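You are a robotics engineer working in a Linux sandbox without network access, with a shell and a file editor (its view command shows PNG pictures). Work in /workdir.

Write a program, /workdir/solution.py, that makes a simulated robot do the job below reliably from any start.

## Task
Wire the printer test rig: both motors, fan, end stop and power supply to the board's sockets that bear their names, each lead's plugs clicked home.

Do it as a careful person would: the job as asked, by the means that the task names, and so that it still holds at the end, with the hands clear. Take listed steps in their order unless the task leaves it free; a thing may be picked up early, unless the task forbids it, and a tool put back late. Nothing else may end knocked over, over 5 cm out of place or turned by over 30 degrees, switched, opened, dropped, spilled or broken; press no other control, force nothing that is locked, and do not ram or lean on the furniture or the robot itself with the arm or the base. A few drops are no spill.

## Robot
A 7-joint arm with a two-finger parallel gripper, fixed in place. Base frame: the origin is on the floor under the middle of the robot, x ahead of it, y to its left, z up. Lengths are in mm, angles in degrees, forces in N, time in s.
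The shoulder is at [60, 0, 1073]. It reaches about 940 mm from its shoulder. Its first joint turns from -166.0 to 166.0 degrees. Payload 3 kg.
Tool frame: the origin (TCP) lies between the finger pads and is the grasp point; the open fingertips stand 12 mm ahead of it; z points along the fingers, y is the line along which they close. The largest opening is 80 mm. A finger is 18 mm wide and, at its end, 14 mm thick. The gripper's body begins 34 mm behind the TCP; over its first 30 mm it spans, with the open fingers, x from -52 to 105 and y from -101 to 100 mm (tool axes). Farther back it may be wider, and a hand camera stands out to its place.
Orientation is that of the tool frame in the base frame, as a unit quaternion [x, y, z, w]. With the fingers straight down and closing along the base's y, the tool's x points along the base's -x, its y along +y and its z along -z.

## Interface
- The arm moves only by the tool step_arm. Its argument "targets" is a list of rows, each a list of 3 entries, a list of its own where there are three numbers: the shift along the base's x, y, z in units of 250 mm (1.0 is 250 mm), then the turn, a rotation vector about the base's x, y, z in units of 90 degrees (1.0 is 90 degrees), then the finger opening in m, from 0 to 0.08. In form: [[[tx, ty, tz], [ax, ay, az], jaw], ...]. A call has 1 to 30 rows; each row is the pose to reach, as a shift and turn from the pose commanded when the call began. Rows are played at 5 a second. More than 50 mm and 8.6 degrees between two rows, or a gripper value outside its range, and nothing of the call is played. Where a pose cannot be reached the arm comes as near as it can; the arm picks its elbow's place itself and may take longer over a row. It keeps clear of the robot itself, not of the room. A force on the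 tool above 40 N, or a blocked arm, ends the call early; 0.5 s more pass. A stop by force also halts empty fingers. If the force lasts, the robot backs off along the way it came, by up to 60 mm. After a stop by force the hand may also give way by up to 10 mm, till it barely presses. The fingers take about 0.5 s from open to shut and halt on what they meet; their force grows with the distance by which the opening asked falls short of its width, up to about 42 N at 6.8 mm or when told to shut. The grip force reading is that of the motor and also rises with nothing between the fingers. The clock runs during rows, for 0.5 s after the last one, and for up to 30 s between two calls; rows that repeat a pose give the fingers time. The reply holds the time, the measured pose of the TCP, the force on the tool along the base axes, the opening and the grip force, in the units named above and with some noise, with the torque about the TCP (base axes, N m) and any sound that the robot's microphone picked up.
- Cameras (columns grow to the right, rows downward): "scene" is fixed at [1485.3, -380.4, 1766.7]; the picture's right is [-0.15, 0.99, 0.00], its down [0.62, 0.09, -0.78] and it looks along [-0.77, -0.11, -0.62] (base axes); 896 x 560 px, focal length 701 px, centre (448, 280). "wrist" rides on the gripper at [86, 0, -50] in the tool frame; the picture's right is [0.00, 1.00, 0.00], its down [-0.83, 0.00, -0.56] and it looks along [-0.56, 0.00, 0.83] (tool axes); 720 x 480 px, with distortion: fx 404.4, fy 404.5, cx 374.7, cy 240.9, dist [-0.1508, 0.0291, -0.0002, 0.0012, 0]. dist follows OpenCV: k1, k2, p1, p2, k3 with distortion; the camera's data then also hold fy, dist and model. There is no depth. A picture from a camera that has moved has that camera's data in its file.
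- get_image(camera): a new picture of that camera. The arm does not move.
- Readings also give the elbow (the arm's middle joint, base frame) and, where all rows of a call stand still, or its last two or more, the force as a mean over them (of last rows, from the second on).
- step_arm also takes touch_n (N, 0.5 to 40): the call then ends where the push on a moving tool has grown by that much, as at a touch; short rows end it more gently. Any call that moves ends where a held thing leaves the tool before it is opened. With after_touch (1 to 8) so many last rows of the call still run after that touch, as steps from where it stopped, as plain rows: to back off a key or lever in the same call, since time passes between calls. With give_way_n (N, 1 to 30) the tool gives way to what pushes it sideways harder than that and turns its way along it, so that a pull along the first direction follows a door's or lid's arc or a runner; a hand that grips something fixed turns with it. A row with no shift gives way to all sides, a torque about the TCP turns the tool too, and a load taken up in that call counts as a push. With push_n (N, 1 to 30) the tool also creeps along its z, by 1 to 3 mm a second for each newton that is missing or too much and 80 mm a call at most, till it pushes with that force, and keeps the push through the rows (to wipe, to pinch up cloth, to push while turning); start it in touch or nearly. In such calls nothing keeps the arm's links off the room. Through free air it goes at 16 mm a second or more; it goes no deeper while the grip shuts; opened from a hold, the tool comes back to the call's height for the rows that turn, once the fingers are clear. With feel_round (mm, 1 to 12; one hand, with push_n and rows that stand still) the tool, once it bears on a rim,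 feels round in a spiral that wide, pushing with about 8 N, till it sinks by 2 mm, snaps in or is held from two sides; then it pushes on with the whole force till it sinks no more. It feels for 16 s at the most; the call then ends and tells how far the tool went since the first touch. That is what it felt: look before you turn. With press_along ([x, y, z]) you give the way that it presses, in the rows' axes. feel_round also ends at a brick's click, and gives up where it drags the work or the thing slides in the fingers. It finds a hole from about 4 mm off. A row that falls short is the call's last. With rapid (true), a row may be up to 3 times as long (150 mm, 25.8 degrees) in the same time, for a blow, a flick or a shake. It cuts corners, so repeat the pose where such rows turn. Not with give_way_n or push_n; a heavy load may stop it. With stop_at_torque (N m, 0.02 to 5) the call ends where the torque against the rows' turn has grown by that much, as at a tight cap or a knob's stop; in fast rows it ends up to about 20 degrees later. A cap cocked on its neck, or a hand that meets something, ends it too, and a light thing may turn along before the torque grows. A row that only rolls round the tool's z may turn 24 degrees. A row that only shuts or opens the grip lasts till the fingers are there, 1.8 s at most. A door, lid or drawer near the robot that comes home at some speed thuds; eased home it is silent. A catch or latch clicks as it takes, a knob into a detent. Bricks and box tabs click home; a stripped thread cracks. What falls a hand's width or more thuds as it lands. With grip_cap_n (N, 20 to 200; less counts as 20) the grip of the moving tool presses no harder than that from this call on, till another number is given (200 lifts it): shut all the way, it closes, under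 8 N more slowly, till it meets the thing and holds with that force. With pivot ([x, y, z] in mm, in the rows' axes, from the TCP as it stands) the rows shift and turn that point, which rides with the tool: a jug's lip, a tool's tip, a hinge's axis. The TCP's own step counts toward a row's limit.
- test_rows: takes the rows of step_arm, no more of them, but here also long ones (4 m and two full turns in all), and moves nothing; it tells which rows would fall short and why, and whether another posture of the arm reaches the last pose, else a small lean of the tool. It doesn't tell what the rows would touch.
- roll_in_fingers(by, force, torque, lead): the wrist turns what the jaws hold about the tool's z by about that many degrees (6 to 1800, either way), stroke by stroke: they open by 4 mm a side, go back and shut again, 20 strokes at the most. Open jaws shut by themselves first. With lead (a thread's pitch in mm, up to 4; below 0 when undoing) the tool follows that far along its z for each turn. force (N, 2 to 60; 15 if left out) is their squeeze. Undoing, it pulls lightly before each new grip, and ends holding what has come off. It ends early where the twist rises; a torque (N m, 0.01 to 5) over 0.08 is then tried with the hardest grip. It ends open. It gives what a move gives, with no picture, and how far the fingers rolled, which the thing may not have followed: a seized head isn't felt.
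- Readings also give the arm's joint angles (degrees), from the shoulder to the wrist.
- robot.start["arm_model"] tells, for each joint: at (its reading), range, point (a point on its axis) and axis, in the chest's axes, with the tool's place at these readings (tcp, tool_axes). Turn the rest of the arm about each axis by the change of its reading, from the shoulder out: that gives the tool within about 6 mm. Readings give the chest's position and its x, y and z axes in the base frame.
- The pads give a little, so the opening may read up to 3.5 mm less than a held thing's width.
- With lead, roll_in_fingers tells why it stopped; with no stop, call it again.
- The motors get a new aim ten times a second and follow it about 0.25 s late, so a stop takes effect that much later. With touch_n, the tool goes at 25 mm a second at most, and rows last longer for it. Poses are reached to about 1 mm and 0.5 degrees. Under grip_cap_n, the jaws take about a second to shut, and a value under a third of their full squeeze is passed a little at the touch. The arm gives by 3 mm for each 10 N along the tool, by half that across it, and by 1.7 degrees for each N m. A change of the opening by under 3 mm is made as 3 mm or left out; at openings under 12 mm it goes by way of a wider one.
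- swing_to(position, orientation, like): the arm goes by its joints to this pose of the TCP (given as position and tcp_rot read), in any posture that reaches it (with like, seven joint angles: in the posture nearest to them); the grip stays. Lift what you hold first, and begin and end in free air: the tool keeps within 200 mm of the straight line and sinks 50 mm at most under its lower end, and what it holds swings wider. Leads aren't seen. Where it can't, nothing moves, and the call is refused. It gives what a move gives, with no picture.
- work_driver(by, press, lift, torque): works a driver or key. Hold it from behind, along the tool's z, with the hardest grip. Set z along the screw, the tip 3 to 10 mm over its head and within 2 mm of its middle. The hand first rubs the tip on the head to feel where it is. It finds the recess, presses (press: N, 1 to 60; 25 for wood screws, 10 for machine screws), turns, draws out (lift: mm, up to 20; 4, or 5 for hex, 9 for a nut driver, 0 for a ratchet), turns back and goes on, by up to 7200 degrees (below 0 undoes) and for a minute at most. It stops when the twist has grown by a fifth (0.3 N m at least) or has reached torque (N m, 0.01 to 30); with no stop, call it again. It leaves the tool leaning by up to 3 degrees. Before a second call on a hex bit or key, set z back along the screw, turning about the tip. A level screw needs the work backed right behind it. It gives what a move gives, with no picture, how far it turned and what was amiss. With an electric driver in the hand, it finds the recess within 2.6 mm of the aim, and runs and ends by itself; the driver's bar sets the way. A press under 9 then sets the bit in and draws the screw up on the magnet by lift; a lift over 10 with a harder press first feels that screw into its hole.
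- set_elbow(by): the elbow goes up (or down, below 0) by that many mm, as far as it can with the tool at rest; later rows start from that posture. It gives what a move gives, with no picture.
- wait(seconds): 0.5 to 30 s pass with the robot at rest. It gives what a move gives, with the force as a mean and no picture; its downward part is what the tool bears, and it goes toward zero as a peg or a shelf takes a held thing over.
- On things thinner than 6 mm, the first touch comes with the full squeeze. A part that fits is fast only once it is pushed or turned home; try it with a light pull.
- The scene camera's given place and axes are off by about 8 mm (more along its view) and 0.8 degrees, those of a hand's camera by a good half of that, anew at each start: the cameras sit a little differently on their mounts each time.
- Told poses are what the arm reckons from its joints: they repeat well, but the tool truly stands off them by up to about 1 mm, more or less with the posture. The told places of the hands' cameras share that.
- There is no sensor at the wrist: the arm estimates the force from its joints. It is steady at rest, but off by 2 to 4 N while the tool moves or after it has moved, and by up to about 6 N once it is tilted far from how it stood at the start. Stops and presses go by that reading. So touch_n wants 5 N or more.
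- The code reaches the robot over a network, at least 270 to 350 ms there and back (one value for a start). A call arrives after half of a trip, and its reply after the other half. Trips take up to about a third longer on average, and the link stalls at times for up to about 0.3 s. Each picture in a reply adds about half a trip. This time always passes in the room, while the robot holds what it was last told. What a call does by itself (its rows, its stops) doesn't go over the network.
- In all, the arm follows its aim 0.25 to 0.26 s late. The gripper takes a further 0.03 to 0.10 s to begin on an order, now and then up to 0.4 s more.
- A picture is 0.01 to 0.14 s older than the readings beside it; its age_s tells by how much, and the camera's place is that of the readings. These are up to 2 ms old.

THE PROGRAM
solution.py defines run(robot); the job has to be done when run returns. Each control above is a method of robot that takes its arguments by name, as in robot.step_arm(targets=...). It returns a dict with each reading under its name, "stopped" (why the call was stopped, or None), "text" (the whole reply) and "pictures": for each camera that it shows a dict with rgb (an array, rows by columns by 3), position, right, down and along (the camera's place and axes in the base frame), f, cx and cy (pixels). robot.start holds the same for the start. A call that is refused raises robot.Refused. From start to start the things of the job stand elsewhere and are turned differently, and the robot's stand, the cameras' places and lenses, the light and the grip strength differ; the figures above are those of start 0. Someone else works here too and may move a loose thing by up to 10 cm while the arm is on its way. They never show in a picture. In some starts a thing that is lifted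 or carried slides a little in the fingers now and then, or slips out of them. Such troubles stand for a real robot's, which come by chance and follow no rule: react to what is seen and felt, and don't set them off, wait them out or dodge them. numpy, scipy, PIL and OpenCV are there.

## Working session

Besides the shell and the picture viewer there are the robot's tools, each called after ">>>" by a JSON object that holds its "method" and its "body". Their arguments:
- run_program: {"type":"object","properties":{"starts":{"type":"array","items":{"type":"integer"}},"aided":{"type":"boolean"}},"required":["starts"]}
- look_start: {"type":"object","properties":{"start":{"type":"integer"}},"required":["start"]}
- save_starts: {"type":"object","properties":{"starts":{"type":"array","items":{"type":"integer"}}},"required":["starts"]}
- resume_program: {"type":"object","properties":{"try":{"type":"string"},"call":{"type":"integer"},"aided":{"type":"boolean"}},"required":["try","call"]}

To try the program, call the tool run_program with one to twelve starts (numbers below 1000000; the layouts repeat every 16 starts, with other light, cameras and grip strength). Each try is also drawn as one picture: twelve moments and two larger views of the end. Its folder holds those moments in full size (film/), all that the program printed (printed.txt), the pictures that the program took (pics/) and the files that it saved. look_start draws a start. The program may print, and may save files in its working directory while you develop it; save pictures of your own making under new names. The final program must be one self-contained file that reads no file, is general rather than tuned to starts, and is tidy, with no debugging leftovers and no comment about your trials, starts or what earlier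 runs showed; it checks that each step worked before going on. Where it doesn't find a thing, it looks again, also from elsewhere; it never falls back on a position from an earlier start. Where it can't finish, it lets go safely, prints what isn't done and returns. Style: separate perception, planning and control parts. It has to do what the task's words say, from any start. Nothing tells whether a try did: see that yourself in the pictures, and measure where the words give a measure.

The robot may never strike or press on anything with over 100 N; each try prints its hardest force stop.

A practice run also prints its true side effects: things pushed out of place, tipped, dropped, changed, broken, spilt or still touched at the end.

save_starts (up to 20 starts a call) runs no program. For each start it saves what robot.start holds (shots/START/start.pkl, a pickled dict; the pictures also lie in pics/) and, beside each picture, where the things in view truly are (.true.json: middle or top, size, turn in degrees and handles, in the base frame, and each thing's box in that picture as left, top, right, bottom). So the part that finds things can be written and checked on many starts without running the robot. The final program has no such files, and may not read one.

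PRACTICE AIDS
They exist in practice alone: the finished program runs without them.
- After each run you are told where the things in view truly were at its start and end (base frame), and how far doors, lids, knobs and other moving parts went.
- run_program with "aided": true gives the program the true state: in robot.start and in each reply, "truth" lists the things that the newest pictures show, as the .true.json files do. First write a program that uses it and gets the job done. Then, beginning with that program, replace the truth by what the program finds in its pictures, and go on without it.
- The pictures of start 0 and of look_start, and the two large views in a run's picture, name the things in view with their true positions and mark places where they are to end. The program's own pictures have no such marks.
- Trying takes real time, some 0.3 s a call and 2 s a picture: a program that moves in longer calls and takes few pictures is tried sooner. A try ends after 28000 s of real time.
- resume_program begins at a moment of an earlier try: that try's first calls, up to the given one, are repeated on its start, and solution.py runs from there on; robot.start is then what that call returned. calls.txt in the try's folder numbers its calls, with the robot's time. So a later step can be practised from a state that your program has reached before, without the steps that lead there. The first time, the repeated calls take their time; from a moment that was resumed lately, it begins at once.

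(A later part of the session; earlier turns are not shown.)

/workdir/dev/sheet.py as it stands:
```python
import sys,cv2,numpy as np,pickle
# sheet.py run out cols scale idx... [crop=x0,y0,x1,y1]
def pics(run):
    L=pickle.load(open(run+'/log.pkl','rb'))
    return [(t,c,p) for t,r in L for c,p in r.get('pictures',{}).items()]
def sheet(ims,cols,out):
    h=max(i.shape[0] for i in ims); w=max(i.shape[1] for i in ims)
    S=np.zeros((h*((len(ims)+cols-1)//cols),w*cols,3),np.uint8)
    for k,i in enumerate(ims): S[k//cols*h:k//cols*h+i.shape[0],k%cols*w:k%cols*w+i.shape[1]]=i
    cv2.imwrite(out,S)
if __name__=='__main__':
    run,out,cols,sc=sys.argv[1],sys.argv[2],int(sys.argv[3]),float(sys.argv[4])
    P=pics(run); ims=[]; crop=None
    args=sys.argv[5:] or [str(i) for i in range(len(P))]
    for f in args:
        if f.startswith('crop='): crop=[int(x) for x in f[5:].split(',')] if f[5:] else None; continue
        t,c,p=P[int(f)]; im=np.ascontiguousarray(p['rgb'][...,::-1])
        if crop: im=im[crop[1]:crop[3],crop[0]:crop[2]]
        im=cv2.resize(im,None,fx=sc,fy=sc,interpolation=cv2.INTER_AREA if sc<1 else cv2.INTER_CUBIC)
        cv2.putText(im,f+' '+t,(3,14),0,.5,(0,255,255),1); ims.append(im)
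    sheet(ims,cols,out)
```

View /workdir/v/c1.png

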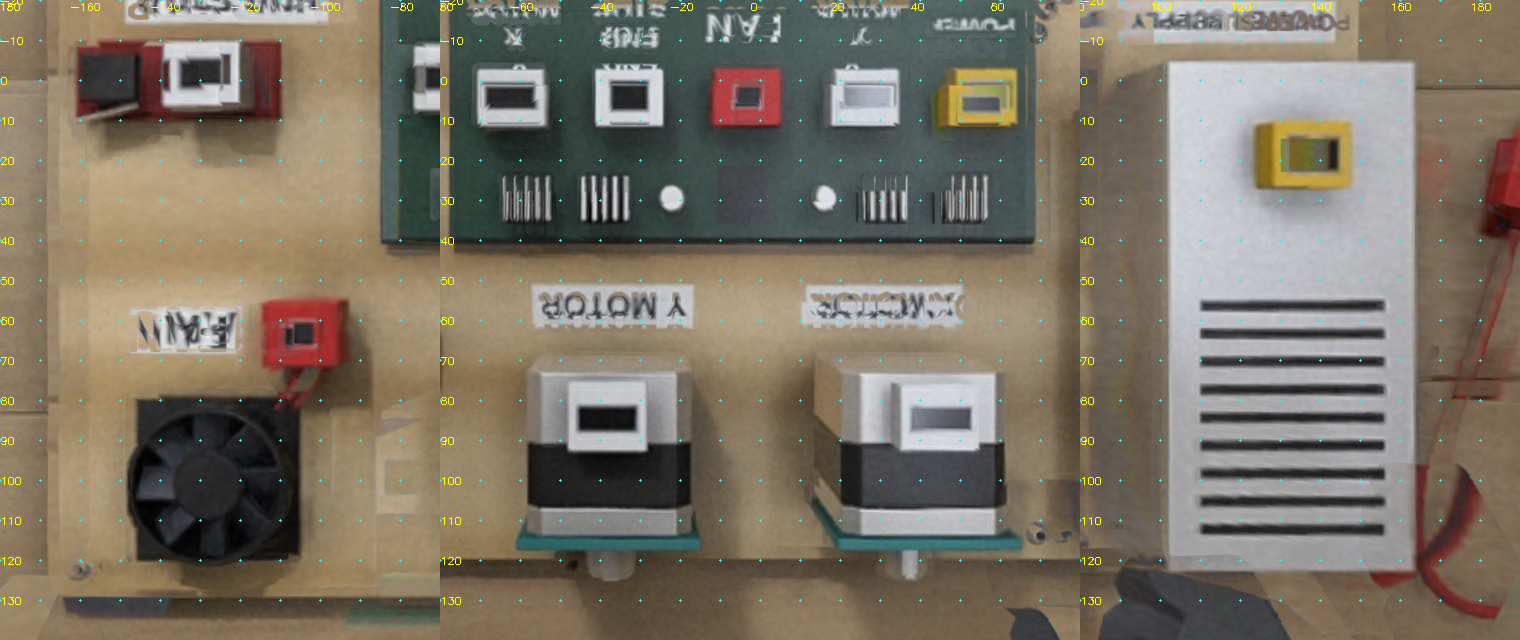

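```bash
mkdir -p /workdir/src && cd /workdir && cat > src/a_model.py <<'E'
"""Wire the printer test rig: five leads, each from a socket of the board to the part of that name.

The plugs lie flat and the sockets face up.  So each plug is picked from above, stood up between the
finger pads by drawing its nose along an upright face of the rig, measured in the hand and pushed home.

Lengths are in mm and angles in degrees.  Once the rig is found, everything is in the rig's frame: the
origin on the bench under the board's middle socket, x towards the motors, y along the row, z up.
"""
import itertools
from collections import namedtuple

import cv2
import numpy as np
from scipy.optimize import least_squares
from scipy.spatial.transform import Rotation

# ======================================================================================================
# Geometry
# ======================================================================================================

X, Y, Z = np.eye(3)
norm = np.linalg.norm


def turn(axis, degrees):
    return Rotation.from_rotvec(np.asarray(axis, float) * degrees, degrees=True).as_matrix()


def turn_vector(matrix):
    return Rotation.from_matrix(matrix).as_rotvec(degrees=True)


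def heading(v):
    return np.degrees(np.arctan2(v[1], v[0]))


def wrap(angle, middle=0.0):
    return (angle - middle + 180) % 360 - 180 + middle


class Pose:
    """A rigid placement: turn R, then shift p."""

    def __init__(self, R=np.eye(3), p=(0, 0, 0)):
        self.R, self.p = np.asarray(R, float), np.asarray(p, float)

    @staticmethod
    def of(six):
        return Pose(turn(six[3:6], 1), six[:3])

    def __call__(self, points):
        return np.asarray(points, float) @ self.R.T + self.p

    def __matmul__(self, other):
        return Pose(self.R @ other.R, self(other.p))

    def __add__(self, shift):
        return Pose(self.R, self.p + shift)

    @property
    def inv(self):
        return Pose(self.R.T, -self.R.T @ self.p)


DOWN = np.diag([-1.0, 1.0, -1.0])


def hand_turn(yaw, lean=0.0, roll=0.0):
    """Fingers down; a positive lean tips the hand over to its camera's side."""
    return turn(Z, yaw) @ turn(Y, -lean) @ turn(X, roll) @ DOWN


def hand_angles(R):
    yaw, pitch, roll = Rotation.from_matrix(R @ DOWN).as_euler('ZYX', degrees=True)
    return np.array([yaw, -pitch, roll])


def box(x0, x1, y0, y1, z0, z1):
    return np.array([[x0, y0, z0], [x1, y1, z1]], float)


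def corners(block):
    return np.array(list(itertools.product(*block.T)))


def skin(block, step):
    """Points all over the surface of a box."""
    axes = [np.linspace(lo, hi, int(np.ceil((hi - lo) / step)) + 1) for lo, hi in block.T]
    grid = np.stack(np.meshgrid(*axes), -1).reshape(-1, 3)
    return grid[((grid == block[0]) | (grid == block[1])).any(1)]


def box_distance(points, block):
    """Signed distance of points from a box."""
    d = np.maximum(block[0] - points, points - block[1])
    return norm(np.maximum(d, 0), axis=-1) + np.minimum(d.max(-1), 0)


# ======================================================================================================
# What the things are like
# ======================================================================================================

Socket = namedtuple('Socket', 'top mouth colour')
Lead = namedtuple('Lead', 'name colour nose board device')

SOCKETS = {
    'board X MOTOR': Socket((0, -66, 25.2), (6, 14), 'white'),
    'board END STOP': Socket((0, -33, 25.2), (7, 10), 'white'),
    'board FAN': Socket((0, 0, 25.2), (6, 7), 'red'),
    'board Y MOTOR': Socket((0, 33, 25.2), (6, 14), 'white'),
    'board POWER': Socket((0, 66, 25.2), (8, 12), 'yellow'),
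    'END STOP': Socket((-0.8, -128, 24), (7, 10), 'white'),
    'FAN': Socket((63.2, -104, 24), (6, 7), 'red'),
    'Y MOTOR': Socket((83, -38, 60), (6, 14), 'white'),
    'X MOTOR': Socket((83, 42, 60), (6, 14), 'white'),
    'POWER SUPPLY': Socket((19.2, 133, 50), (8, 12), 'yellow'),
}
LEADS = [
    Lead('fan lead', 'red', (6, 5), 'board FAN', 'FAN'),
    Lead('Y motor lead', 'green', (13, 5), 'board Y MOTOR', 'Y MOTOR'),
    Lead('power lead', 'yellow', (11, 7), 'board POWER', 'POWER SUPPLY'),
    Lead('end stop lead', 'white', (9, 6), 'board END STOP', 'END STOP'),
    Lead('X motor lead', 'blue', (13, 5), 'board X MOTOR', 'X MOTOR'),
]
CORD_LENGTH = 240

PARTS = {
    'plate': box(-37.5, 132.5, -170, 170, 0, 9),
    'board': box(-35, 40, -85, 85, 0, 14.6),
    'heat sinks': box(22, 36, -76, 76, 0, 22),
    'switch board': box(-10, 10, -161, -110, 0, 11),
    'switch': box(-7, 12, -161, -146, 0, 19),
    'fan': box(79, 120, -146, -105, 0, 19),
    'right motor': box(72, 117, -59, -17, 0, 51),
    'left motor': box(72, 117, 21, 63, 0, 51),
    'supply': box(-5, 123, 102, 164, 0, 41),
}
PARTS.update({name: box(s.top[0] - 8, s.top[0] + 8, s.top[1] - 9.5, s.top[1] + 9.5, 0, s.top[2])
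              for name, s in SOCKETS.items()})
BENCH = box(-2000, 2000, -2000, 2000, -100, 0)
BEHIND_RIG = [box(175, 500, -200, 420, 0, 40), box(175, 500, -25, 75, 0, 100)]

# A plug's frame: the origin in the body's front face, x across its width, z along the nose.
PLUG_BODY = box(-8, 8, -5.5, 5.5, -20, 0)
PLUG_RELIEF = box(-3, 3, -3, 3, -26, -20)
PLUG_MIDDLE = np.array([0, 0, -10.0])
NOSE_LENGTH = 7


def nose_box(lead):
    w, t = lead.nose
    return box(-w / 2, w / 2, -t / 2, t / 2, 0, NOSE_LENGTH)


def seated(socket, flip=1):
    """The pose of a plug that is home in that socket."""
    return Pose(np.array([[0, flip, 0], [flip, 0, 0], [0, 0, -1]]), SOCKETS[socket].top)


# The hand, in the tool frame.
PAD = box(-9, 9, 0, 14, -11, 12)
HAND_BLOCKS = [box(-19, 19, -101, 101, -100, -35), box(-52, -19, -18, 18, -88, -50),
               box(-45, 48, -45, 45, -200, -110)]
CAMERA_OUTLINE = np.array([[103, -56], [115, -76], [94, -90], [30, -103], [77, -71], [103, -56]], float)
CAMERA_AT, CAMERA_ALONG = np.array([86, 0, -50.0]), np.array([-0.56, 0, 0.83])


def finger_blocks(opening):
    blocks = []
    for block in (PAD, box(-9, 9, 0, 20, -18, -11), box(-10, 10, 0, 26, -35, -18)):
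        near = block + [0, opening / 2, 0]
        blocks += [near, np.sort(near * [1, -1, 1], axis=0)]
    return blocks
E
cat > src/c_plan.py <<'E'


# ======================================================================================================
# Planning
# ======================================================================================================

Hold = namedtuple('Hold', 'plug centre')        # the plug's pose in the tool frame; where the pads bear on it
Grasp = namedtuple('Grasp', 'pose opening width hold cost')
Wall = namedtuple('Wall', 'point facing')

STAND_ANGLE = 24                                # between the fingers and a plug that is ready to go in
BODY_MARGIN = 3


def hand_body_points():
    grow = np.array([[-BODY_MARGIN], [BODY_MARGIN]])
    rim = np.concatenate([np.linspace(a, b, 8) for a, b in zip(CAMERA_OUTLINE, CAMERA_OUTLINE[1:])])
    camera = [np.c_[rim[:, 0] + 1, np.full(len(rim), y), rim[:, 1] + BODY_MARGIN] for y in (-15, -5, 5, 15)]
    return np.concatenate([skin(b + grow, step) for b, step in zip(HAND_BLOCKS, (9, 10, 25))] + camera)


HAND_BODY = hand_body_points()


def hand_points(opening):
    return np.concatenate([skin(b, 4.6) for b in finger_blocks(opening)] + [HAND_BODY])


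def plug_points(lead):
    return np.concatenate([skin(PLUG_BODY, 5), skin(nose_box(lead), 4)])


def stand_angle(hold):
    """By how much the plug's nose points off the fingers, towards the camera."""
    return np.degrees(np.arctan2(hold.plug.R[0, 2], hold.plug.R[2, 2]))


def pad_patch(plug):
    """Middle and area of the patch where the pads cover a plug with that pose in the tool frame."""
    x, z = np.meshgrid(np.arange(-8.5, 9), np.arange(-10.5, 12))
    patch = np.c_[x.ravel(), np.zeros(x.size), z.ravel()]
    patch = patch[box_distance(plug.inv(patch + [0, plug(PLUG_MIDDLE)[1], 0]), PLUG_BODY) <= 0]
    return (patch.mean(0) if len(patch) else np.zeros(3)), len(patch)


def swivel(hold, degrees):
    """The hold after the plug has turned between the pads."""
    R = turn(Y, degrees)
    return Hold(Pose(R, hold.centre - R @ hold.centre) @ hold.plug, hold.centre)


class Planner:
    """Knows what stands where and what the arm reaches; works out poses and ways for the hand."""

    def __init__(self, shoulder):
        self.shoulder = shoulder
        self.plugged = set()
        self.loose = []

    # ---- room and reach

    def clearance(self, points, but=None):
        """The least distance from the points to the bench, the rig and the plugs."""
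        things = [(None, b) for b in (BENCH, *PARTS.values(), *BEHIND_RIG)]
        tall = box(-8, 8, -5.5, 5.5, -28, 0)
        things += [(seated(name), tall) for name in self.plugged]
        things += [(p, box(-8, 8, -5.5, 5.5, -24, 7)) for p in self.loose if p is not but]
        points = points[points[:, 2] < 130]
        if not len(points):
            return 30.0
        return min(30.0, *(box_distance(points if pose is None else pose.inv(points), b).min() for pose, b in things))

    def yaw_middle(self, p):
        """The hand's yaw at which its last joint is in the middle of its range."""
        return heading(p - self.shoulder) + 45

    def strain(self, pose):
        """Under 0 where the arm takes the pose with ease, over 1 where it can't."""
        wrist = pose.p - 207 * pose.R[:, 2] - self.shoulder
        inward = wrist - pose.R[:, 2] * (wrist @ pose.R[:, 2])
        stretch = norm(wrist - 88 * inward / norm(inward))
        twist = abs(wrap(hand_angles(pose.R)[0] - self.yaw_middle(pose.p - 207 * pose.R[:, 2])))
        return max((stretch - 695) / 20, (twist - 145) / 14)

    def between(self, a, b, mm=45.0, degrees=8.0):
        """Poses from a (not included) to b, which keep the last joint within its range."""
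        ends = [hand_angles(pose.R) for pose in (a, b)]
        for angles, pose in zip(ends, (a, b)):
            angles[0] = wrap(angles[0], self.yaw_middle(pose.p - 207 * pose.R[:, 2]))
        change = ends[1] - ends[0]
        swing = np.hypot(abs(change[0]) + abs(change[2]), change[1])
        n = max(1, int(np.ceil(max(norm(b.p - a.p) / mm, swing / degrees))))
        return [Pose(hand_turn(*(ends[0] + change * k / n)), a.p + (b.p - a.p) * k / n) for k in range(1, n + 1)]

    def way(self, start, goal, points, least=0.0, margin=8.0):
        """Waypoints up, across and down, no higher than it takes to keep the points clear."""
        for z in np.arange(max(least, min(start.p[2], goal.p[2])), 300, 10):
            a, b = (pose + Z * max(0, z - pose.p[2]) for pose in (start, goal))
            if all(self.clearance(pose(points)) >= margin for pose in self.between(a, b, 15, 10)):
                return [a, b, goal]
        return [start, goal]

    def view(self, target, distance, yaw=0.0, lean=0.0, roll=0.0):
        """The hand's pose that has the target in the middle of its picture; it leans more to reach far."""
        for more in range(0, 41, 5):
            R = hand_turn(yaw, lean + more, roll)
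            pose = Pose(R, np.asarray(target, float) - R @ (CAMERA_AT + distance * CAMERA_ALONG))
            if self.strain(pose) < 0.5:
                break
        return pose

    # ---- picking

    def grasps(self, plug, cords=np.zeros((0, 3))):
        """Ways to pick that plug, the best first."""
        across = int(np.argmin(abs(plug.R[2, :2])))
        width = 2 * PLUG_BODY[1, across]
        back = heading(-plug.R[:, 2]) if abs(plug.R[2, 2]) < 0.7 else heading(plug.R[:, across]) - 90
        found = []
        for flip, skew, lean, roll, opening in itertools.product(
                (0, 180), (0, 12, -12), (0, -10, 8, 16, 24, 30, -20, -30), (0, 10, -10), (width + 9, width + 5)):
            cost = flip / 20 + abs(skew) / 8 + abs(lean) / 10 + abs(roll) / 6 + (opening < width + 7)
            found.append((cost, flip, skew, lean, roll, opening))
        good = []
        for cost, flip, skew, lean, roll, opening in sorted(found):
            if good and cost > min(g.cost for g in good):
                break
            R = hand_turn(back + flip + skew, lean, roll)
            opening += abs(skew) / 4
            pose = Pose(R, plug([0, 0, -12]) - R[:, 2] * 5)
            if self.strain(pose + Z * 2) > 1:
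                continue
            points = hand_points(opening)
            for _ in range(14):
                if self.clearance(pose(points), but=plug) >= 0.95:
                    break
                pose = pose + -R[:, 2] * 0.5
            else:
                continue
            square = Pose(hand_turn(back + flip, lean), pose.p)
            held = square.inv @ plug
            centre, area = pad_patch(held)
            if area < 90 or min(self.clearance((pose + -R[:, 2] * up)(points), but=plug) for up in (8, 16, 30)) < 0.9:
                continue
            cost += max(0, 160 - area) / 25 + 2 * max(0, self.strain(pose))
            if len(cords):
                local = pose.inv(cords)
                swept = box(-10, 10, -opening / 2 - 15, opening / 2 + 15, -20, 20)
                cost += 5 * (box_distance(local, swept) < 0).any()
            good.append(Grasp(pose, opening, width, Hold(self.squared(held), centre), cost))
        return sorted(good, key=lambda g: g.cost)

    @staticmethod
    def squared(held):
        """A plug's pose in the tool frame once the pads have closed on it."""
        across = int(np.argmax(abs(held.R[1, :2])))
        axis = held.R[:, across] * np.sign(held.R[1, across])
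        R = Rotation.align_vectors([Y], [axis])[0].as_matrix() @ held.R
        return Pose(R, held(PLUG_MIDDLE) * [1, 0, 1] - R @ PLUG_MIDDLE)

    # ---- standing a plug up between the pads

    def walls(self):
        """Upright faces of the rig, each by a point of its top edge and the heading that it faces."""
        for name, socket in SOCKETS.items():
            if name not in self.plugged and not name.startswith('board'):
                for facing, half in ((0, 8), (90, 9.5), (-90, 9.5)):
                    yield Wall(socket.top + turn(Z, facing) @ X * half, facing)
        (x0, y0, _), (x1, y1, z) = PARTS['supply']
        for x in (x0 + 12, x0 + 55, x1 - 12):
            yield Wall(np.array([x, y1, z]), 90)
        yield Wall(np.array([x0 + 55, y0, z]), -90)
        for y in (y0 + 10, y1 - 10):
            yield Wall(np.array([x1, y, z]), 0)
            yield Wall(np.array([x0, y, z]), 180)

    def stand_up(self, lead, hold, wall, lean, depth):
        """Poses that hook the nose behind the wall and turn the plug about it; the first is clear of it."""
        out = turn(Z, wall.facing) @ X
        tip = corners(nose_box(lead))[1::2]
        start = stand_angle(hold)
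        poses = []
        for angle in np.linspace(start, STAND_ANGLE, int(np.ceil((start - STAND_ANGLE) / 5)) + 1):
            R = hand_turn(wall.facing, min(lean, angle + 4))
            ends = swivel(hold, angle - start).plug(tip)
            corner = ends[np.argmax(ends[:, 0])] * [1, 0, 1]
            pose = Pose(R, wall.point - Z * depth - R @ corner)
            if not poses:
                poses += [pose + out * 3, pose]
            poses.append(pose + out * -2.5)
        return poses + [poses[-1] + out * 5]

    def stand_up_plans(self, lead, hold, near, tether=None):
        """Ways to stand the plug up, the best first."""
        hand, nose = hand_points(16), hold.plug(plug_points(lead))
        plans = []
        for wall in self.walls():
            if tether is not None and norm(wall.point - tether) > CORD_LENGTH - 55:
                continue
            for lean, depth in itertools.product((36, 31), (4.5, 3.2)):
                if stand_angle(hold) - lean > 62:
                    continue
                poses = self.stand_up(lead, hold, wall, lean, depth)
                strain = max(self.strain(p) for p in poses[::3])
                if strain > 1 or self.clearance(poses[0](nose)) < 0:
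                    continue
                if min(self.clearance(p(hand)) for p in poses[::2] + [poses[0] + Z * 15]) < 1.5:
                    continue
                cost = norm((wall.point - near)[:2]) / 50 + abs(wall.facing) / 45 + (36 - lean) / 3 + 4.5 - depth
                plans.append((cost + 3 * max(0, strain), wall, poses))
                break
        return sorted(plans, key=lambda plan: plan[0])

    # ---- plugging in

    def insertions(self, hold, socket):
        """The hand's poses with the plug home, the best first."""
        hand = hand_points(21)
        found = []
        for flip in (1, -1):
            pose = seated(socket, flip) @ hold.plug.inv
            room = min(self.clearance((pose + Z * up)(hand)) for up in (0, 15))
            if room > 0 and self.strain(pose) <= 1:
                found.append((self.strain(pose) + abs(wrap(hand_angles(pose.R)[0])) / 30, pose))
        return [pose for _, pose in sorted(found, key=lambda f: f[0])]
E
cat > src/d_ctrl.py <<'E'


# ======================================================================================================
# Control
# ======================================================================================================

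class Arm:
    """Moves the hand through poses that are given in the working frame."""

    def __init__(self, robot):
        self.robot = robot
        self.reply = robot.start
        self.frame = Pose()
        self.jaw = min(80.0, self.reply['width'])
        self.aim = self.pose
        self.heard = []

    @property
    def pose(self):
        told = Pose(Rotation.from_quat(self.reply['tcp_rot']).as_matrix(), self.reply['position'])
        return self.frame.inv @ told

    @property
    def width(self):
        return self.reply['width']

    @property
    def force(self):
        return self.frame.R.T @ np.asarray(self.reply.get('mean force', self.reply['ft_force']), float)

    def work_in(self, frame):
        self.aim = frame.inv @ self.frame @ self.aim
        self.frame = frame

    def row(self, pose):
        shift = self.frame.R @ (pose.p - self.aim.p) / 250
        swing = self.frame.R @ turn_vector(pose.R @ self.aim.R.T) / 90
        return [shift.tolist(), swing.tolist(), self.jaw / 1000]

    def follow(self, poses, jaw=None, rest=0, **options):
        """Plays the poses as rows; tells whether they were all reached without a stop."""
        if jaw is not None:
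            self.jaw = float(jaw)
        poses = list(poses) or [self.aim]
        poses += poses[-1:] * rest
        while poses:
            n = 1
            while n < min(30, len(poses)) and norm(turn_vector(poses[n].R @ self.aim.R.T)) < 165:
                n += 1
            self.reply = self.robot.step_arm(targets=[self.row(pose) for pose in poses[:n]], **options)
            self.heard.append(str(self.reply.get('heard', '')))
            if self.reply['stopped'] or 'push_n' in options:
                self.aim = self.pose
                return not self.reply['stopped']
            self.aim, poses = poses[n - 1], poses[n:]
        return True

    def has_heard(self, sound, since):
        return any(sound in text for text in self.heard[since:])

    def picture(self, camera='wrist'):
        return self.robot.get_image(camera=camera)['pictures'][camera]
E
cat > dev/x1.py <<'E'

import pickle
np.set_printoptions(precision=1,suppress=True,linewidth=200)
class Aided:
    def __init__(s,robot,O,yaw=0):
        s.r=robot; s.a=Arm(robot); s.a.work_in(Pose(turn(Z,yaw),O)); s.pl=Planner(s.a.frame.inv([60,0,1073])); s.log=[]
    def say(s,tag):
        r=s.a.reply; print(f"{r['time_s']:6.1f} {tag:10s}",s.a.pose.p,'err',s.a.pose.p-s.a.aim.p,'F',s.a.force,'w',r['width'],'q',np.round(r['joint angles']).astype(int),r['stopped'] or '',r.get('heard',''))
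    def pic(s,cam,tag):
        r=s.r.get_image(camera=cam); r['tcp']=(s.a.pose.R,s.a.pose.p); r['width']=s.a.width; s.log.append((tag,r)); return r
    def plugs(s,r,col=''):
        out=[]
        for t in r['truth']:
            if t['name'].endswith('plug') and t['name'].startswith(col):
                y=np.radians(t['yaw']); ti=np.radians(t['tilt']); a=np.array([np.sin(y)*np.sin(ti),-np.cos(y)*np.sin(ti),-np.cos(ti)]); w=np.array([np.cos(y),np.sin(y),0])
                h=t['foot_top_z'][1]-t['foot_top_z'][0]
                R=np.c_[w,np.cross(a,w),a]
                if t['tilt']>80 and h>14.5: R=R@turn(Z,90)
                P=s.a.frame.inv@Pose(R,np.array(t['centre'])+a*9.5+[0,0,.5]); P.t=t; out.append(P)
        return out
    def go(s,*wps,mm=45,**kw):
        ps=[];a=s.a.aim
        for b in wps:
            if norm(b.p-a.p)>.01 or norm(turn_vector(a.R.T@b.R))>.01: ps+=s.pl.between(a,b,mm)
            a=b
        return s.a.follow(ps,**kw)
    def carry(s,goal,pts,least=0,**kw):
        return s.go(*s.pl.way(s.a.aim,goal,pts,least),**kw)
    def loose(s,r,col=''):
        return [p for p in s.plugs(r,col) if not any(norm(p.p-SOCKETS[n].top)<5 for n in s.pl.plugged)]
    def pick(s,lead):
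        a,pl=s.a,s.pl
        r=s.pic('scene','find'); pl.loose=s.loose(r)
        mine=[p for p in pl.loose if p.t['name'].startswith(lead.colour)]
        for p in mine: print('   plug',p(PLUG_MIDDLE),'nose',p.R[:,2],p.t['tilt'],p.t['foot_top_z'])
        gs=[(g,p) for p in mine for g in pl.grasps(p)[:1]]
        g,p=min(gs,key=lambda x:x[0].cost); print('   grasp',hand_angles(g.pose.R),g.pose.p,g.opening,round(g.cost,1),g.hold.centre,stand_angle(g.hold))
        for dy in (-50,50):
            s.carry(pl.view(p(PLUG_MIDDLE),230,0,0,dy/4),hand_points(80),least=120,jaw=80,rest=1); s.pic('wrist','look')
        s.carry(g.pose+g.pose.R[:,2]*-45,hand_points(80),least=100,jaw=60,rest=1); s.pic('wrist','pre')
        s.go(g.pose+g.pose.R[:,2]*-18,jaw=g.opening,rest=1)
        s.go(g.pose,mm=5,touch_n=8); s.say('down')
        a.follow([],jaw=0,rest=2,grip_cap_n=20); s.say('shut')
        pl.loose=[q for q in pl.loose if q is not p and q not in mine]
        s.go(a.aim+Z*30); s.pic('wrist','held')
        return g.hold
    def stand(s,lead,hold,near,tether=None):
        a,pl=s.a,s.pl
        plans=pl.stand_up_plans(lead,hold,near,tether); print('   walls',[(round(c,1),w.point,w.facing) for c,w,_ in plans[:3]])
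        c,w,ps=plans[0]; pts=np.r_[hand_points(16),hold.plug(plug_points(lead))]
        s.carry(ps[0]+Z*20,pts,mm=30); s.go(ps[0],mm=5,touch_n=8); s.say('hook')
        a.follow(ps[1:-1]); s.say('turned'); s.pic('wrist','turned')
        s.go(ps[-1],ps[-1]+Z*15,grip_cap_n=200)
        return swivel(hold,STAND_ANGLE-stand_angle(hold))
    def inhand(s,lead,hold,tag):
        r=s.pic('wrist',tag); T=s.a.pose
        p=min(s.plugs(r,lead.colour),key=lambda p:norm(p.p-T.p))
        m=T.inv(p(PLUG_MIDDLE)); print('   inhand',m,'expected',hold.plug(PLUG_MIDDLE),'tilt',p.t['tilt'],'yaw',p.t['yaw'],'lean',hand_angles(T.R))
    def insert(s,lead,hold,sock,via=()):
        a,pl=s.a,s.pl
        home=pl.insertions(hold,sock)[0]; pts=np.r_[hand_points(16),hold.plug(plug_points(lead))]
        for v in via: s.carry(Pose(home.R,v),pts,mm=30)
        s.carry(home+Z*18,pts,mm=30,rest=1); s.inhand(lead,hold,'hover')
        s.go(home+Z*8,mm=5,rest=1); n=len(a.heard)
        a.follow([a.aim]*3,push_n=22,feel_round=4,press_along=(a.frame.R@-Z).tolist()); s.say('felt'); print('   ',a.pose.p-home.p,a.reply['text'][-420:] if VERB else '')
        s.pic('wrist','in')
        a.follow([],jaw=21,rest=2); s.say('open')
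        s.go(a.aim+a.aim.R[:,2]*-30,mm=15); s.go(a.aim+Z*70); s.say('clear'); pl.plugged.add(sock); s.pic('wrist','after')
VERB=True
def run(robot):
    s=Aided(robot,[513.8,-3.9,880])
    t=robot.test_rows(targets=[[[0,0,0],[0,0,-.9],.08],[[0,0,0],[0,0,-1.8],.08],[[2,0,0],[0,0,0],.08]]); print({k:v for k,v in t.items() if k!='pictures'} if isinstance(t,dict) else t)
    try:
        for lead in LEADS[:2]:
            h=s.pick(lead); h=s.stand(lead,h,np.array([0,150,0])); s.insert(lead,h,lead.board,via=[[-60,100,75],[-45,20,65]])
            h=s.pick(lead); h=s.stand(lead,h,np.array(SOCKETS[lead.device].top),np.array(SOCKETS[lead.board].top)); s.insert(lead,h,lead.device)
        s.pic('scene','end')
    finally:
        pickle.dump(s.log,open('log.pkl','wb'))
E
cat src/a_model.py src/c_plan.py src/d_ctrl.py dev/x1.py > solution.py && python3 - <<'E'
import time,pickle
exec(open('/workdir/solution.py').read())
class R: start=pickle.load(open('/workdir/shots/4/start.pkl','rb'))
import json
T=json.load(open('/workdir/shots/4/pics/000_scene.true.json'))['things']
s=Aided(R,[513.8,-3.9,880]); pl=s.pl; pl.loose=s.plugs({'truth':T})
print(len(hand_points(20)))
for p in pl.loose:
    t=time.time(); g=pl.grasps(p)[0]; print(p.t['name'],p.p,hand_angles(g.pose.R),g.pose.p,g.opening,round(g.cost,1),g.hold.centre,stand_angle(g.hold),round(time.time()-t,2))
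for L in LEADS:
    t=time.time(); print([(round(c,1),w.point,w.facing) for c,w,_ in pl.stand_up_plans(L,g.hold,np.zeros(3))],time.time()-t)
h=swivel(g.hold,STAND_ANGLE-90)
for n in SOCKETS: print(n,[(hand_angles(p.R),p.p) for p in pl.insertions(h,n)])
E
```

```text
1780
green plug [ 36.7 357.2   5.5] [-27.  -0.   0.] [ 47.4 351.8  13. ] 25.0 0.0 [0.5 0.  7. ] 90.0 0.03
green plug [ 15.7 315.2   5.5] [-27.  -0.   0.] [ 26.4 309.8  13. ] 25.0 0.0 [0.5 0.  7. ] 90.0 0.03
red plug [ 23.9 261.    5.5] [-13.  -0.   0.] [ 35.6 258.3  13. ] 25.0 0.0 [0.5 0.  7. ] 90.0 0.03
red plug [ 12.9 214.    5.5] [-13.  16.  -0.] [ 22.  212.   15.1] 25.0 2.6 [1.2 0.  7.9] 106.0 1.02
yellow plug [ -42.3 -255.9    5.5] [ 5. -0.  0.] [ -30.3 -254.9   13. ] 25.0 0.0 [0.5 0.  7. ] 90.0 0.03
yellow plug [ -38.3 -302.9    5.5] [ 5. -0.  0.] [ -26.3 -301.9   13. ] 25.0 0.0 [0.5 0.  7. ] 90.0 0.03
white plug [  30.7 -319.3    5.5] [26. -0.  0.] [  41.4 -314.    13. ] 25.0 0.0 [0.5 0.  7. ] 90.0 0.03
white plug [  50.7 -362.3    5.5] [26. -0.  0.] [  61.4 -357.    13. ] 25.0 0.0 [0.5 0.  7. ] 90.0 0.03
blue plug [  47.3 -407.9    5.5] [-20.  -0.   0.] [  58.5 -412.    13. ] 25.0 0.0 [0.5 0.  7. ] 90.0 0.03
blue plug [  30.3 -452.9    5.5] [-20.  -0.   0.] [  41.5 -457.    13. ] 25.0 0.0 [0.5 0.  7. ] 90.0 0.03
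[(np.float64(2.0), array([ 91., -38.,  60.]), 0), (np.float64(2.0), array([91., 42., 60.]), 0), (np.float64(2.5), array([  71.2, -104. ,   24. ]), 0), (np.float64(2.6), array([   7.2, -128. ,   24. ]), 0), (np.float64(2.7), array([ 27.2, 133. ,  50. ]), 0), (np.float64(3.8), array([ 83. , -28.5,  60. ]), 90), (np.float64(4.3), array([ 63.2, -94.5,  24. ]), 90), (np.float64(4.4), array([  -0.8, -118.5,   24. ]), 90), (np.float64(4.9), array([ 19.2, 142.5,  50. ]), 90), (np.float64(5.3), array([  7., 164.,  41.]), 90), (np.float64(5.4), array([ 50., 164.,  41.]), 90), (np.float64(6.4), array([  -0.8, -137.5,   24. ]), -90), (np.float64(7.2), array([ 50., 102.,  41.]), -90), (np.float64(7.9), array([ -5., 112.,  41.]), 180), (np.float64(8.7), array([ -5., 154.,  41.]), 180)] 1.4862854480743408
[(np.float64(2.0), array([ 91., -38.,  60.]), 0), (np.float64(2.0), array([91., 42., 60.]), 0), (np.float64(2.5), array([  71.2, -104. ,   24. ]), 0), (np.float64(2.6), array([   7.2, -128. ,   24. ]), 0), (np.float64(2.7), array([ 27.2, 133. ,  50. ]), 0), (np.float64(3.8), array([ 83. , -28.5,  60. ]), 90), (np.float64(4.3), array([ 63.2, -94.5,  24. ]), 90), (np.float64(4.4), array([  -0.8, -118.5,   24. ]), 90), (np.float64(4.9), array([ 19.2, 142.5,  50. ]), 90), (np.float64(5.3), array([  7., 164.,  41.]), 90), (np.float64(5.4), array([ 50., 164.,  41.]), 90), (np.float64(6.4), array([  -0.8, -137.5,   24. ]), -90), (np.float64(7.2), array([ 50., 102.,  41.]), -90), (np.float64(7.9), array([ -5., 112.,  41.]), 180), (np.float64(8.7), array([ -5., 154.,  41.]), 180)] 1.5283308029174805
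[(np.float64(2.0), array([ 91., -38.,  60.]), 0), (np.float64(2.0), array([91., 42., 60.]), 0), (np.float64(2.5), array([  71.2, -104. ,   24. ]), 0), (np.float64(2.6), array([   7.2, -128. ,   24. ]), 0), (np.float64(2.7), array([ 27.2, 133. ,  50. ]), 0), (np.float64(3.8), array([ 83. , -28.5,  60. ]), 90), (np.float64(4.3), array([ 63.2, -94.5,  24. ]), 90), (np.float64(4.4), array([  -0.8, -118.5,   24. ]), 90), (np.float64(4.9), array([ 19.2, 142.5,  50. ]), 90), (np.float64(5.3), array([  7., 164.,  41.]), 90), (np.float64(5.4), array([ 50., 164.,  41.]), 90), (np.float64(6.4), array([  -0.8, -137.5,   24. ]), -90), (np.float64(7.2), array([ 50., 102.,  41.]), -90), (np.float64(7.9), array([ -5., 112.,  41.]), 180), (np.float64(8.7), array([ -5., 154.,  41.]), 180)] 1.548203706741333
[(np.float64(2.0), array([ 91., -38.,  60.]), 0), (np.float64(2.0), array([91., 42., 60.]), 0), (np.float64(2.5), array([  71.2, -104. ,   24. ]), 0), (np.float64(2.6), array([   7.2, -128. ,   24. ]), 0), (np.float64(2.7), array([ 27.2, 133. ,  50. ]), 0), (np.float64(3.8), array([ 83. , -28.5,  60. ]), 90), (np.float64(4.3), array([ 63.2, -94.5,  24. ]), 90), (np.float64(4.4), array([  -0.8, -118.5,   24. ]), 90), (np.float64(4.9), array([ 19.2, 142.5,  50. ]), 90), (np.float64(5.3), array([  7., 164.,  41.]), 90), (np.float64(5.4), array([ 50., 164.,  41.]), 90), (np.float64(6.4), array([  -0.8, -137.5,   24. ]), -90), (np.float64(7.2), array([ 50., 102.,  41.]), -90), (np.float64(7.9), array([ -5., 112.,  41.]), 180), (np.float64(8.7), array([ -5., 154.,  41.]), 180)] 1.5796267986297607
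[(np.float64(2.0), array([ 91., -38.,  60.]), 0), (np.float64(2.0), array([91., 42., 60.]), 0), (np.float64(2.5), array([  71.2, -104. ,   24. ]), 0), (np.float64(2.6), array([   7.2, -128. ,   24. ]), 0), (np.float64(2.7), array([ 27.2, 133. ,  50. ]), 0), (np.float64(3.8), array([ 83. , -28.5,  60. ]), 90), (np.float64(4.3), array([ 63.2, -94.5,  24. ]), 90), (np.float64(4.4), array([  -0.8, -118.5,   24. ]), 90), (np.float64(4.9), array([ 19.2, 142.5,  50. ]), 90), (np.float64(5.3), array([  7., 164.,  41.]), 90), (np.float64(5.4), array([ 50., 164.,  41.]), 90), (np.float64(6.4), array([  -0.8, -137.5,   24. ]), -90), (np.float64(7.2), array([ 50., 102.,  41.]), -90), (np.float64(7.9), array([ -5., 112.,  41.]), 180), (np.float64(8.7), array([ -5., 154.,  41.]), 180)] 1.5994961261749268
board X MOTOR [(array([-0., 24.,  0.]), array([ -2.9, -66. ,  43.3])), (array([180.,  24.,   0.]), array([  2.9, -66. ,  43.3]))]
board END STOP [(array([-0., 24.,  0.]), array([ -2.9, -33. ,  43.3])), (array([180.,  24.,   0.]), array([  2.9, -33. ,  43.3]))]
board FAN [(array([-0., 24.,  0.]), array([-2.9,  0. , 43.3])), (array([180.,  24.,   0.]), array([ 2.9, -0. , 43.3]))]
board Y MOTOR [(array([-0., 24.,  0.]), array([-2.9, 33. , 43.3])), (array([180.,  24.,   0.]), array([ 2.9, 33. , 43.3]))]
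board POWER [(array([-0., 24.,  0.]), array([-2.9, 66. , 43.3])), (array([180.,  24.,   0.]), array([ 2.9, 66. , 43.3]))]
END STOP [(array([-0., 24.,  0.]), array([  -3.7, -128. ,   42.1])), (array([180.,  24.,   0.]), array([   2.1, -128. ,   42.1]))]
FAN [(array([-0., 24.,  0.]), array([  60.3, -104. ,   42.1])), (array([180.,  24.,   0.]), array([  66.1, -104. ,   42.1]))]
Y MOTOR [(array([-0., 24.,  0.]), array([ 80.1, -38. ,  78.1]))]
X MOTOR [(array([-0., 24.,  0.]), array([80.1, 42. , 78.1]))]
POWER SUPPLY [(array([-0., 24.,  0.]), array([ 16.3, 133. ,  68.1])), (array([180.,  24.,   0.]), array([ 22.1, 133. ,  68.1]))]
```

>>> {"method": "run_program", "body": {"starts": [4], "aided": true}}

```text
start 4: the program crashed; ended at 48 s after 30 calls; force stops 0; side effects: none; picture: runs/009_start4/film.png
truly, at the start (base frame, mm): green motor lead middle [614.0, 295.0, 883.0]; green plug middle [559.0, 349.0, 885.0], turned -117.0 degrees; green plug middle [538.0, 307.0, 885.0], turned -117.0 degrees; red fan lead middle [613.0, 216.0, 883.0]; red plug middle [547.0, 255.0, 885.0], turned -103.0 degrees; red plug middle [536.0, 208.0, 885.0], turned -103.0 degrees; yellow power lead middle [556.0, -276.0, 883.0]; yellow plug middle [481.0, -259.0, 885.0], turned -85.0 degrees; yellow plug middle [485.0, -306.0, 885.0], turned -85.0 degrees; white switch lead middle [629.0, -308.0, 883.0]; white plug middle [553.0, -319.0, 885.0], turned -64.0 degrees; white plug middle [573.0, -362.0, 885.0], turned -64.0 degrees; blue motor lead middle [630.0, -462.0, 883.0]; blue plug middle [570.0, -415.0, 885.0], turned -110.0 degrees; blue plug middle [553.0, -460.0, 885.0], turned -110.0 degrees; glass wash jar middle [740.0, 20.0, 925.0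], turned -90.0 degrees
truly, at the end (base frame, mm): green motor lead middle [614.0, 295.0, 883.0]; green plug middle [559.0, 349.0, 885.0], turned -117.0 degrees; green plug middle [538.0, 307.0, 885.0], turned -117.0 degrees; red fan lead middle [528.0, 85.0, 954.0]; red plug middle [514.0, -5.0, 915.0], turned -90.0 degrees; red plug middle [555.0, 181.0, 895.0], turned 115.0 degrees; yellow power lead middle [556.0, -276.0, 883.0]; yellow plug middle [481.0, -259.0, 885.0], turned -85.0 degrees; yellow plug middle [485.0, -306.0, 885.0], turned -85.0 degrees; white switch lead middle [629.0, -308.0, 883.0]; white plug middle [553.0, -319.0, 885.0], turned -64.0 degrees; white plug middle [573.0, -362.0, 885.0], turned -64.0 degrees; blue motor lead middle [630.0, -462.0, 883.0]; blue plug middle [570.0, -415.0, 885.0], turned -110.0 degrees; blue plug middle [553.0, -460.0, 885.0], turned -110.0 degrees; glass wash jar middle [740.0, 20.0, 925.0], turned -90.0 degrees
 nose [-1.   0.2 -0. ] 90 [880.0, 891.0]
   grasp [-13.  -0.   0.] [ 35.6 258.3  13. ] 25.0 0.0 [0.5 0.  7. ] 90.0
  13.2 down       [ 35.7 258.6  13.1] err [0.1 0.3 0.1] F [0.2 0.3 0.8] w 25.1 q [  9  17  18 127  -8  38  46]  
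  15.0 shut       [ 35.4 258.1  12.8] err [-0.2 -0.2 -0.2] F [0.  0.9 1. ] w 15.4 q [  9  16  18 127  -8  38  46]  
   walls [(np.float64(0.6), array([ 27.2, 133. ,  50. ]), 0), (np.float64(2.3), array([  7., 164.,  41.]), 90), (np.float64(2.4), array([ 19.2, 142.5,  50. ]), 90)]
  21.8 hook       [ 39.7 133.1  65. ] err [0.  0.1 0.2] F [-1.   1.  -0.4] w 15.4 q [  0   2   6 142 -94   4  99]  
  25.9 turned     [ 24.7 132.8  71.2] err [ 2.1 -0.2  0.7] F [ 5.3  0.4 -0.8] w 15.6 q [  4  -2   6 151 -48   5  56]  
   inhand [-2.8 -0.4  9. ] expected [0.7 0.  8.6] tilt 16 yaw -91.0 lean [-0.2 24.   0.1]
  42.0 felt       [-6.2 -0.3 39.9] err [0. 0. 0.] F [0.4 0.5 9.9] w 15.4 q [ 15  -4 -21 162 -20  -4  14] stopped in row 3: it sank and bears again, or is held from two sides; the commanded pose is now the measured one snap
    [-3.3 -0.3 -3.4] 15.4, -4.1, -20.9, 161.7, -19.8, -3.7, 14.1]
elbow: [120.0, -14.2, 1393.8]
joints allow a turn about the tool's z of: [150.0, -270.0]
the tool went since the first touch: [-4.1, 0.1, -7.9]
chest position: [-0.3, 0.1, 1072.9]
chest axes: [[1.0, 0.0, 0.0001], [0.0, 1.0, 0.0], [-0.0001, 0.0, 1.0]]
heard: snap
stopped in row 3: it sank and bears again, or is held from two sides; the commanded pose is now the measured one
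  44.1 open       [-6.2 -0.4 39.9] err [ 0.  -0.1  0. ] F [ 0.7  1.2 -0. ] w 21.4 q [ 15  -4 -21 162 -20  -4  14]  
  46.8 clear      [-19.4  -0.7 137.4] err [-0.2 -0.3  0.5] F [0.  0.1 0.2] w 21.4 q [ 14 -25 -19 161 -19  17  13]  
   plug [ 40.9 184.8  15.9] nose [ 0.5  0.2 -0.8] 36 [876.0, 914.0]
Traceback (most recent call last):
  File "solution.py", line 536, in run
    h=s.pick(lead); h=s.stand(lead,h,np.array(SOCKETS[lead.device].top),np.array(SOCKETS[lead.board].top)); s.insert(lead,h,lead.device)
  File "solution.py", line 497, in pick
    g,p=min(gs,key=lambda x:x[0].cost); print('   grasp',hand_angles(g.pose.R),g.pose.p,g.opening,round(g.cost,1),g.hold.centre,stand_angle(g.hold))
        ~~~^^^^^^^^^^^^^^^^^^^^^^^^^^^
ValueError: min() iterable argument is empty
```

```bash
cd /workdir && head -c 1500 runs/009_start4/printed.txt; python3 dev/sheet.py runs/009_start4 v/a.png 3 0.75 3 4 5 6 7 8
```

```text
{'stopped': None, 'text': 'would fall short: row 3 (row 3: joint 1 at its end (1 is at the shoulder); short by 213.0 mm and 69.0 degrees; no clear posture reaches the last pose from here)', 'would fall short': 'row 3 (row 3: joint 1 at its end (1 is at the shoulder); short by 213.0 mm and 69.0 degrees; no clear posture reaches the last pose from here)', 'truth': [{'name': 'green motor lead', 'centre': [614.0, 295.0, 883.0], 'corners': [[660.0, 295.0, 882.0], [572.0, 343.0, 886.0], [551.0, 300.0, 885.0], [644.0, 262.0, 882.0]], 'top_z': 886.0}, {'name': 'green plug', 'centre': [559.0, 349.0, 885.0], 'size': [16.0, 11.0, 33.0], 'yaw': -117.0, 'tilt': 90, 'foot_top_z': [880.0, 891.0]}, {'name': 'green plug', 'centre': [538.0, 307.0, 885.0], 'size': [16.0, 11.0, 33.0], 'yaw': -117.0, 'tilt': 90, 'foot_top_z': [880.0, 891.0]}, {'name': 'red fan lead', 'centre': [613.0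, 216.0, 883.0], 'corners': [[654.0, 225.0, 882.0], [561.0, 252.0, 885.0], [551.0, 205.0, 885.0], [647.0, 188.0, 882.0]], 'top_z': 885.0}, {'name': 'red plug', 'centre': [547.0, 255.0, 885.0], 'size': [16.0, 11.0, 33.0], 'yaw': -103.0, 'tilt': 90, 'foot_top_z': [880.0, 891.0]}, {'name': 'red plug', 'centre': [536.0, 208.0, 885.0], 'size': [16.0, 11.0, 33.0], 'yaw': -103.0, 'tilt': 90, 'foot_top_z': [880.0, 891.0]}, {'name': 'yellow power lead', 'centre': [556.0, -276.0, 883.0], 'corners': [[601.0, -285.0, 882.0], [596.0, -251.0, 882.0], [496.0, -257.0, 886.0], [500.0, -305.0, 886.0]], 'top_z': 886.0}, {'name': 'yellow
```

View /workdir/v/a.png

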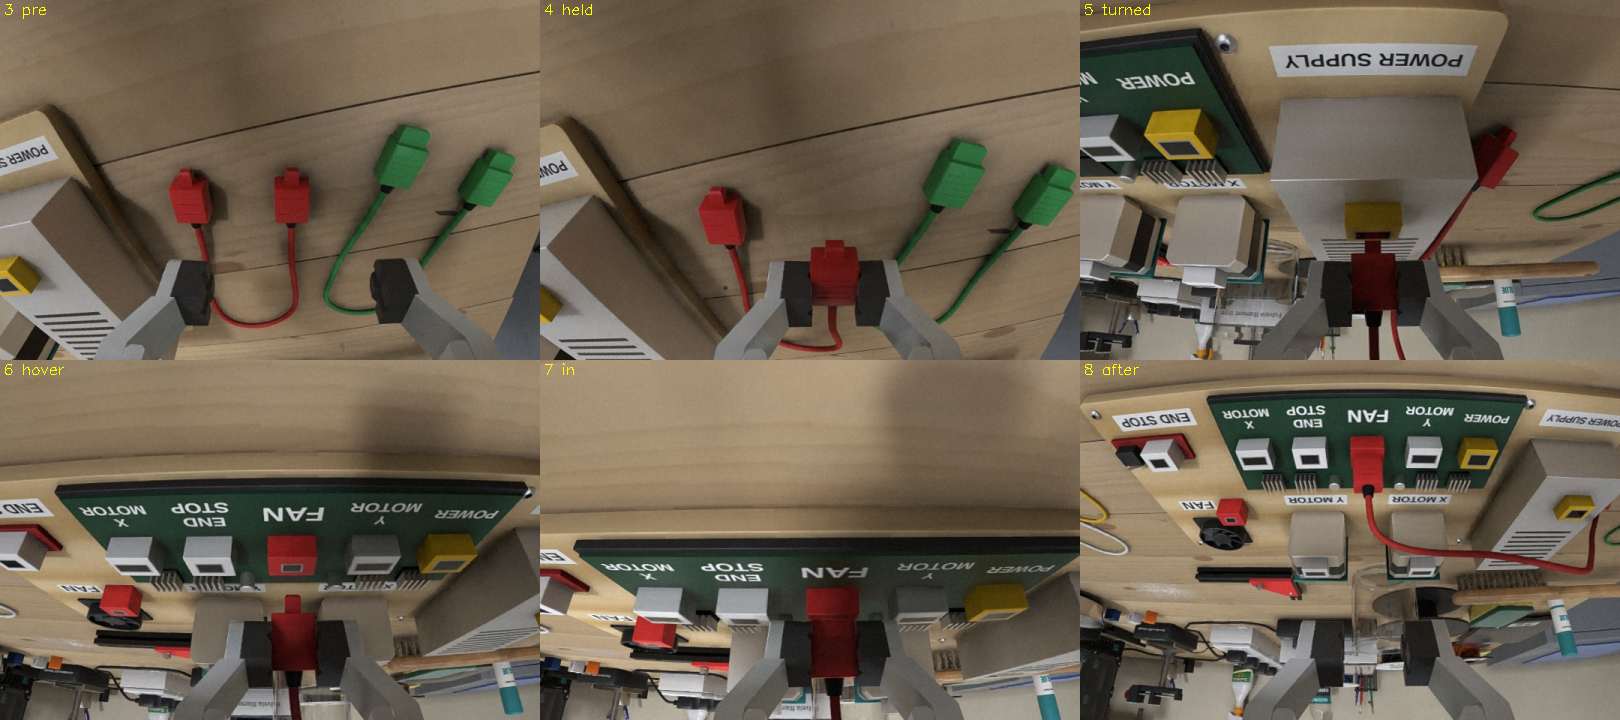

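```bash
cd /workdir && ls runs/009_start4/film; python3 - <<'E'
import cv2,glob,sys
sys.path.insert(0,'dev')
from sheet import sheet
fs=sorted(glob.glob('runs/009_start4/film/*'))
ims=[cv2.imread(f) for f in fs]; print([i.shape for i in ims])
sheet([cv2.resize(i[260:500,420:680],None,fx=2,fy=2,interpolation=cv2.INTER_CUBIC) for i in [ims[k] for k in (4,5,6,7,8,11)]],3,'v/a.png')
E
```

```text
00_0s.png
01_1s.png
02_7s.png
03_13s.png
04_20s.png
05_26s.png
06_26s.png
07_31s.png
08_42s.png
09_47s.png
10_48s.png
11_48s.png
[(400, 640, 3), (400, 640, 3), (400, 640, 3), (400, 640, 3), (400, 640, 3), (400, 640, 3), (400, 640, 3), (400, 640, 3), (400, 640, 3), (400, 640, 3), (400, 640, 3), (400, 640, 3)]
```

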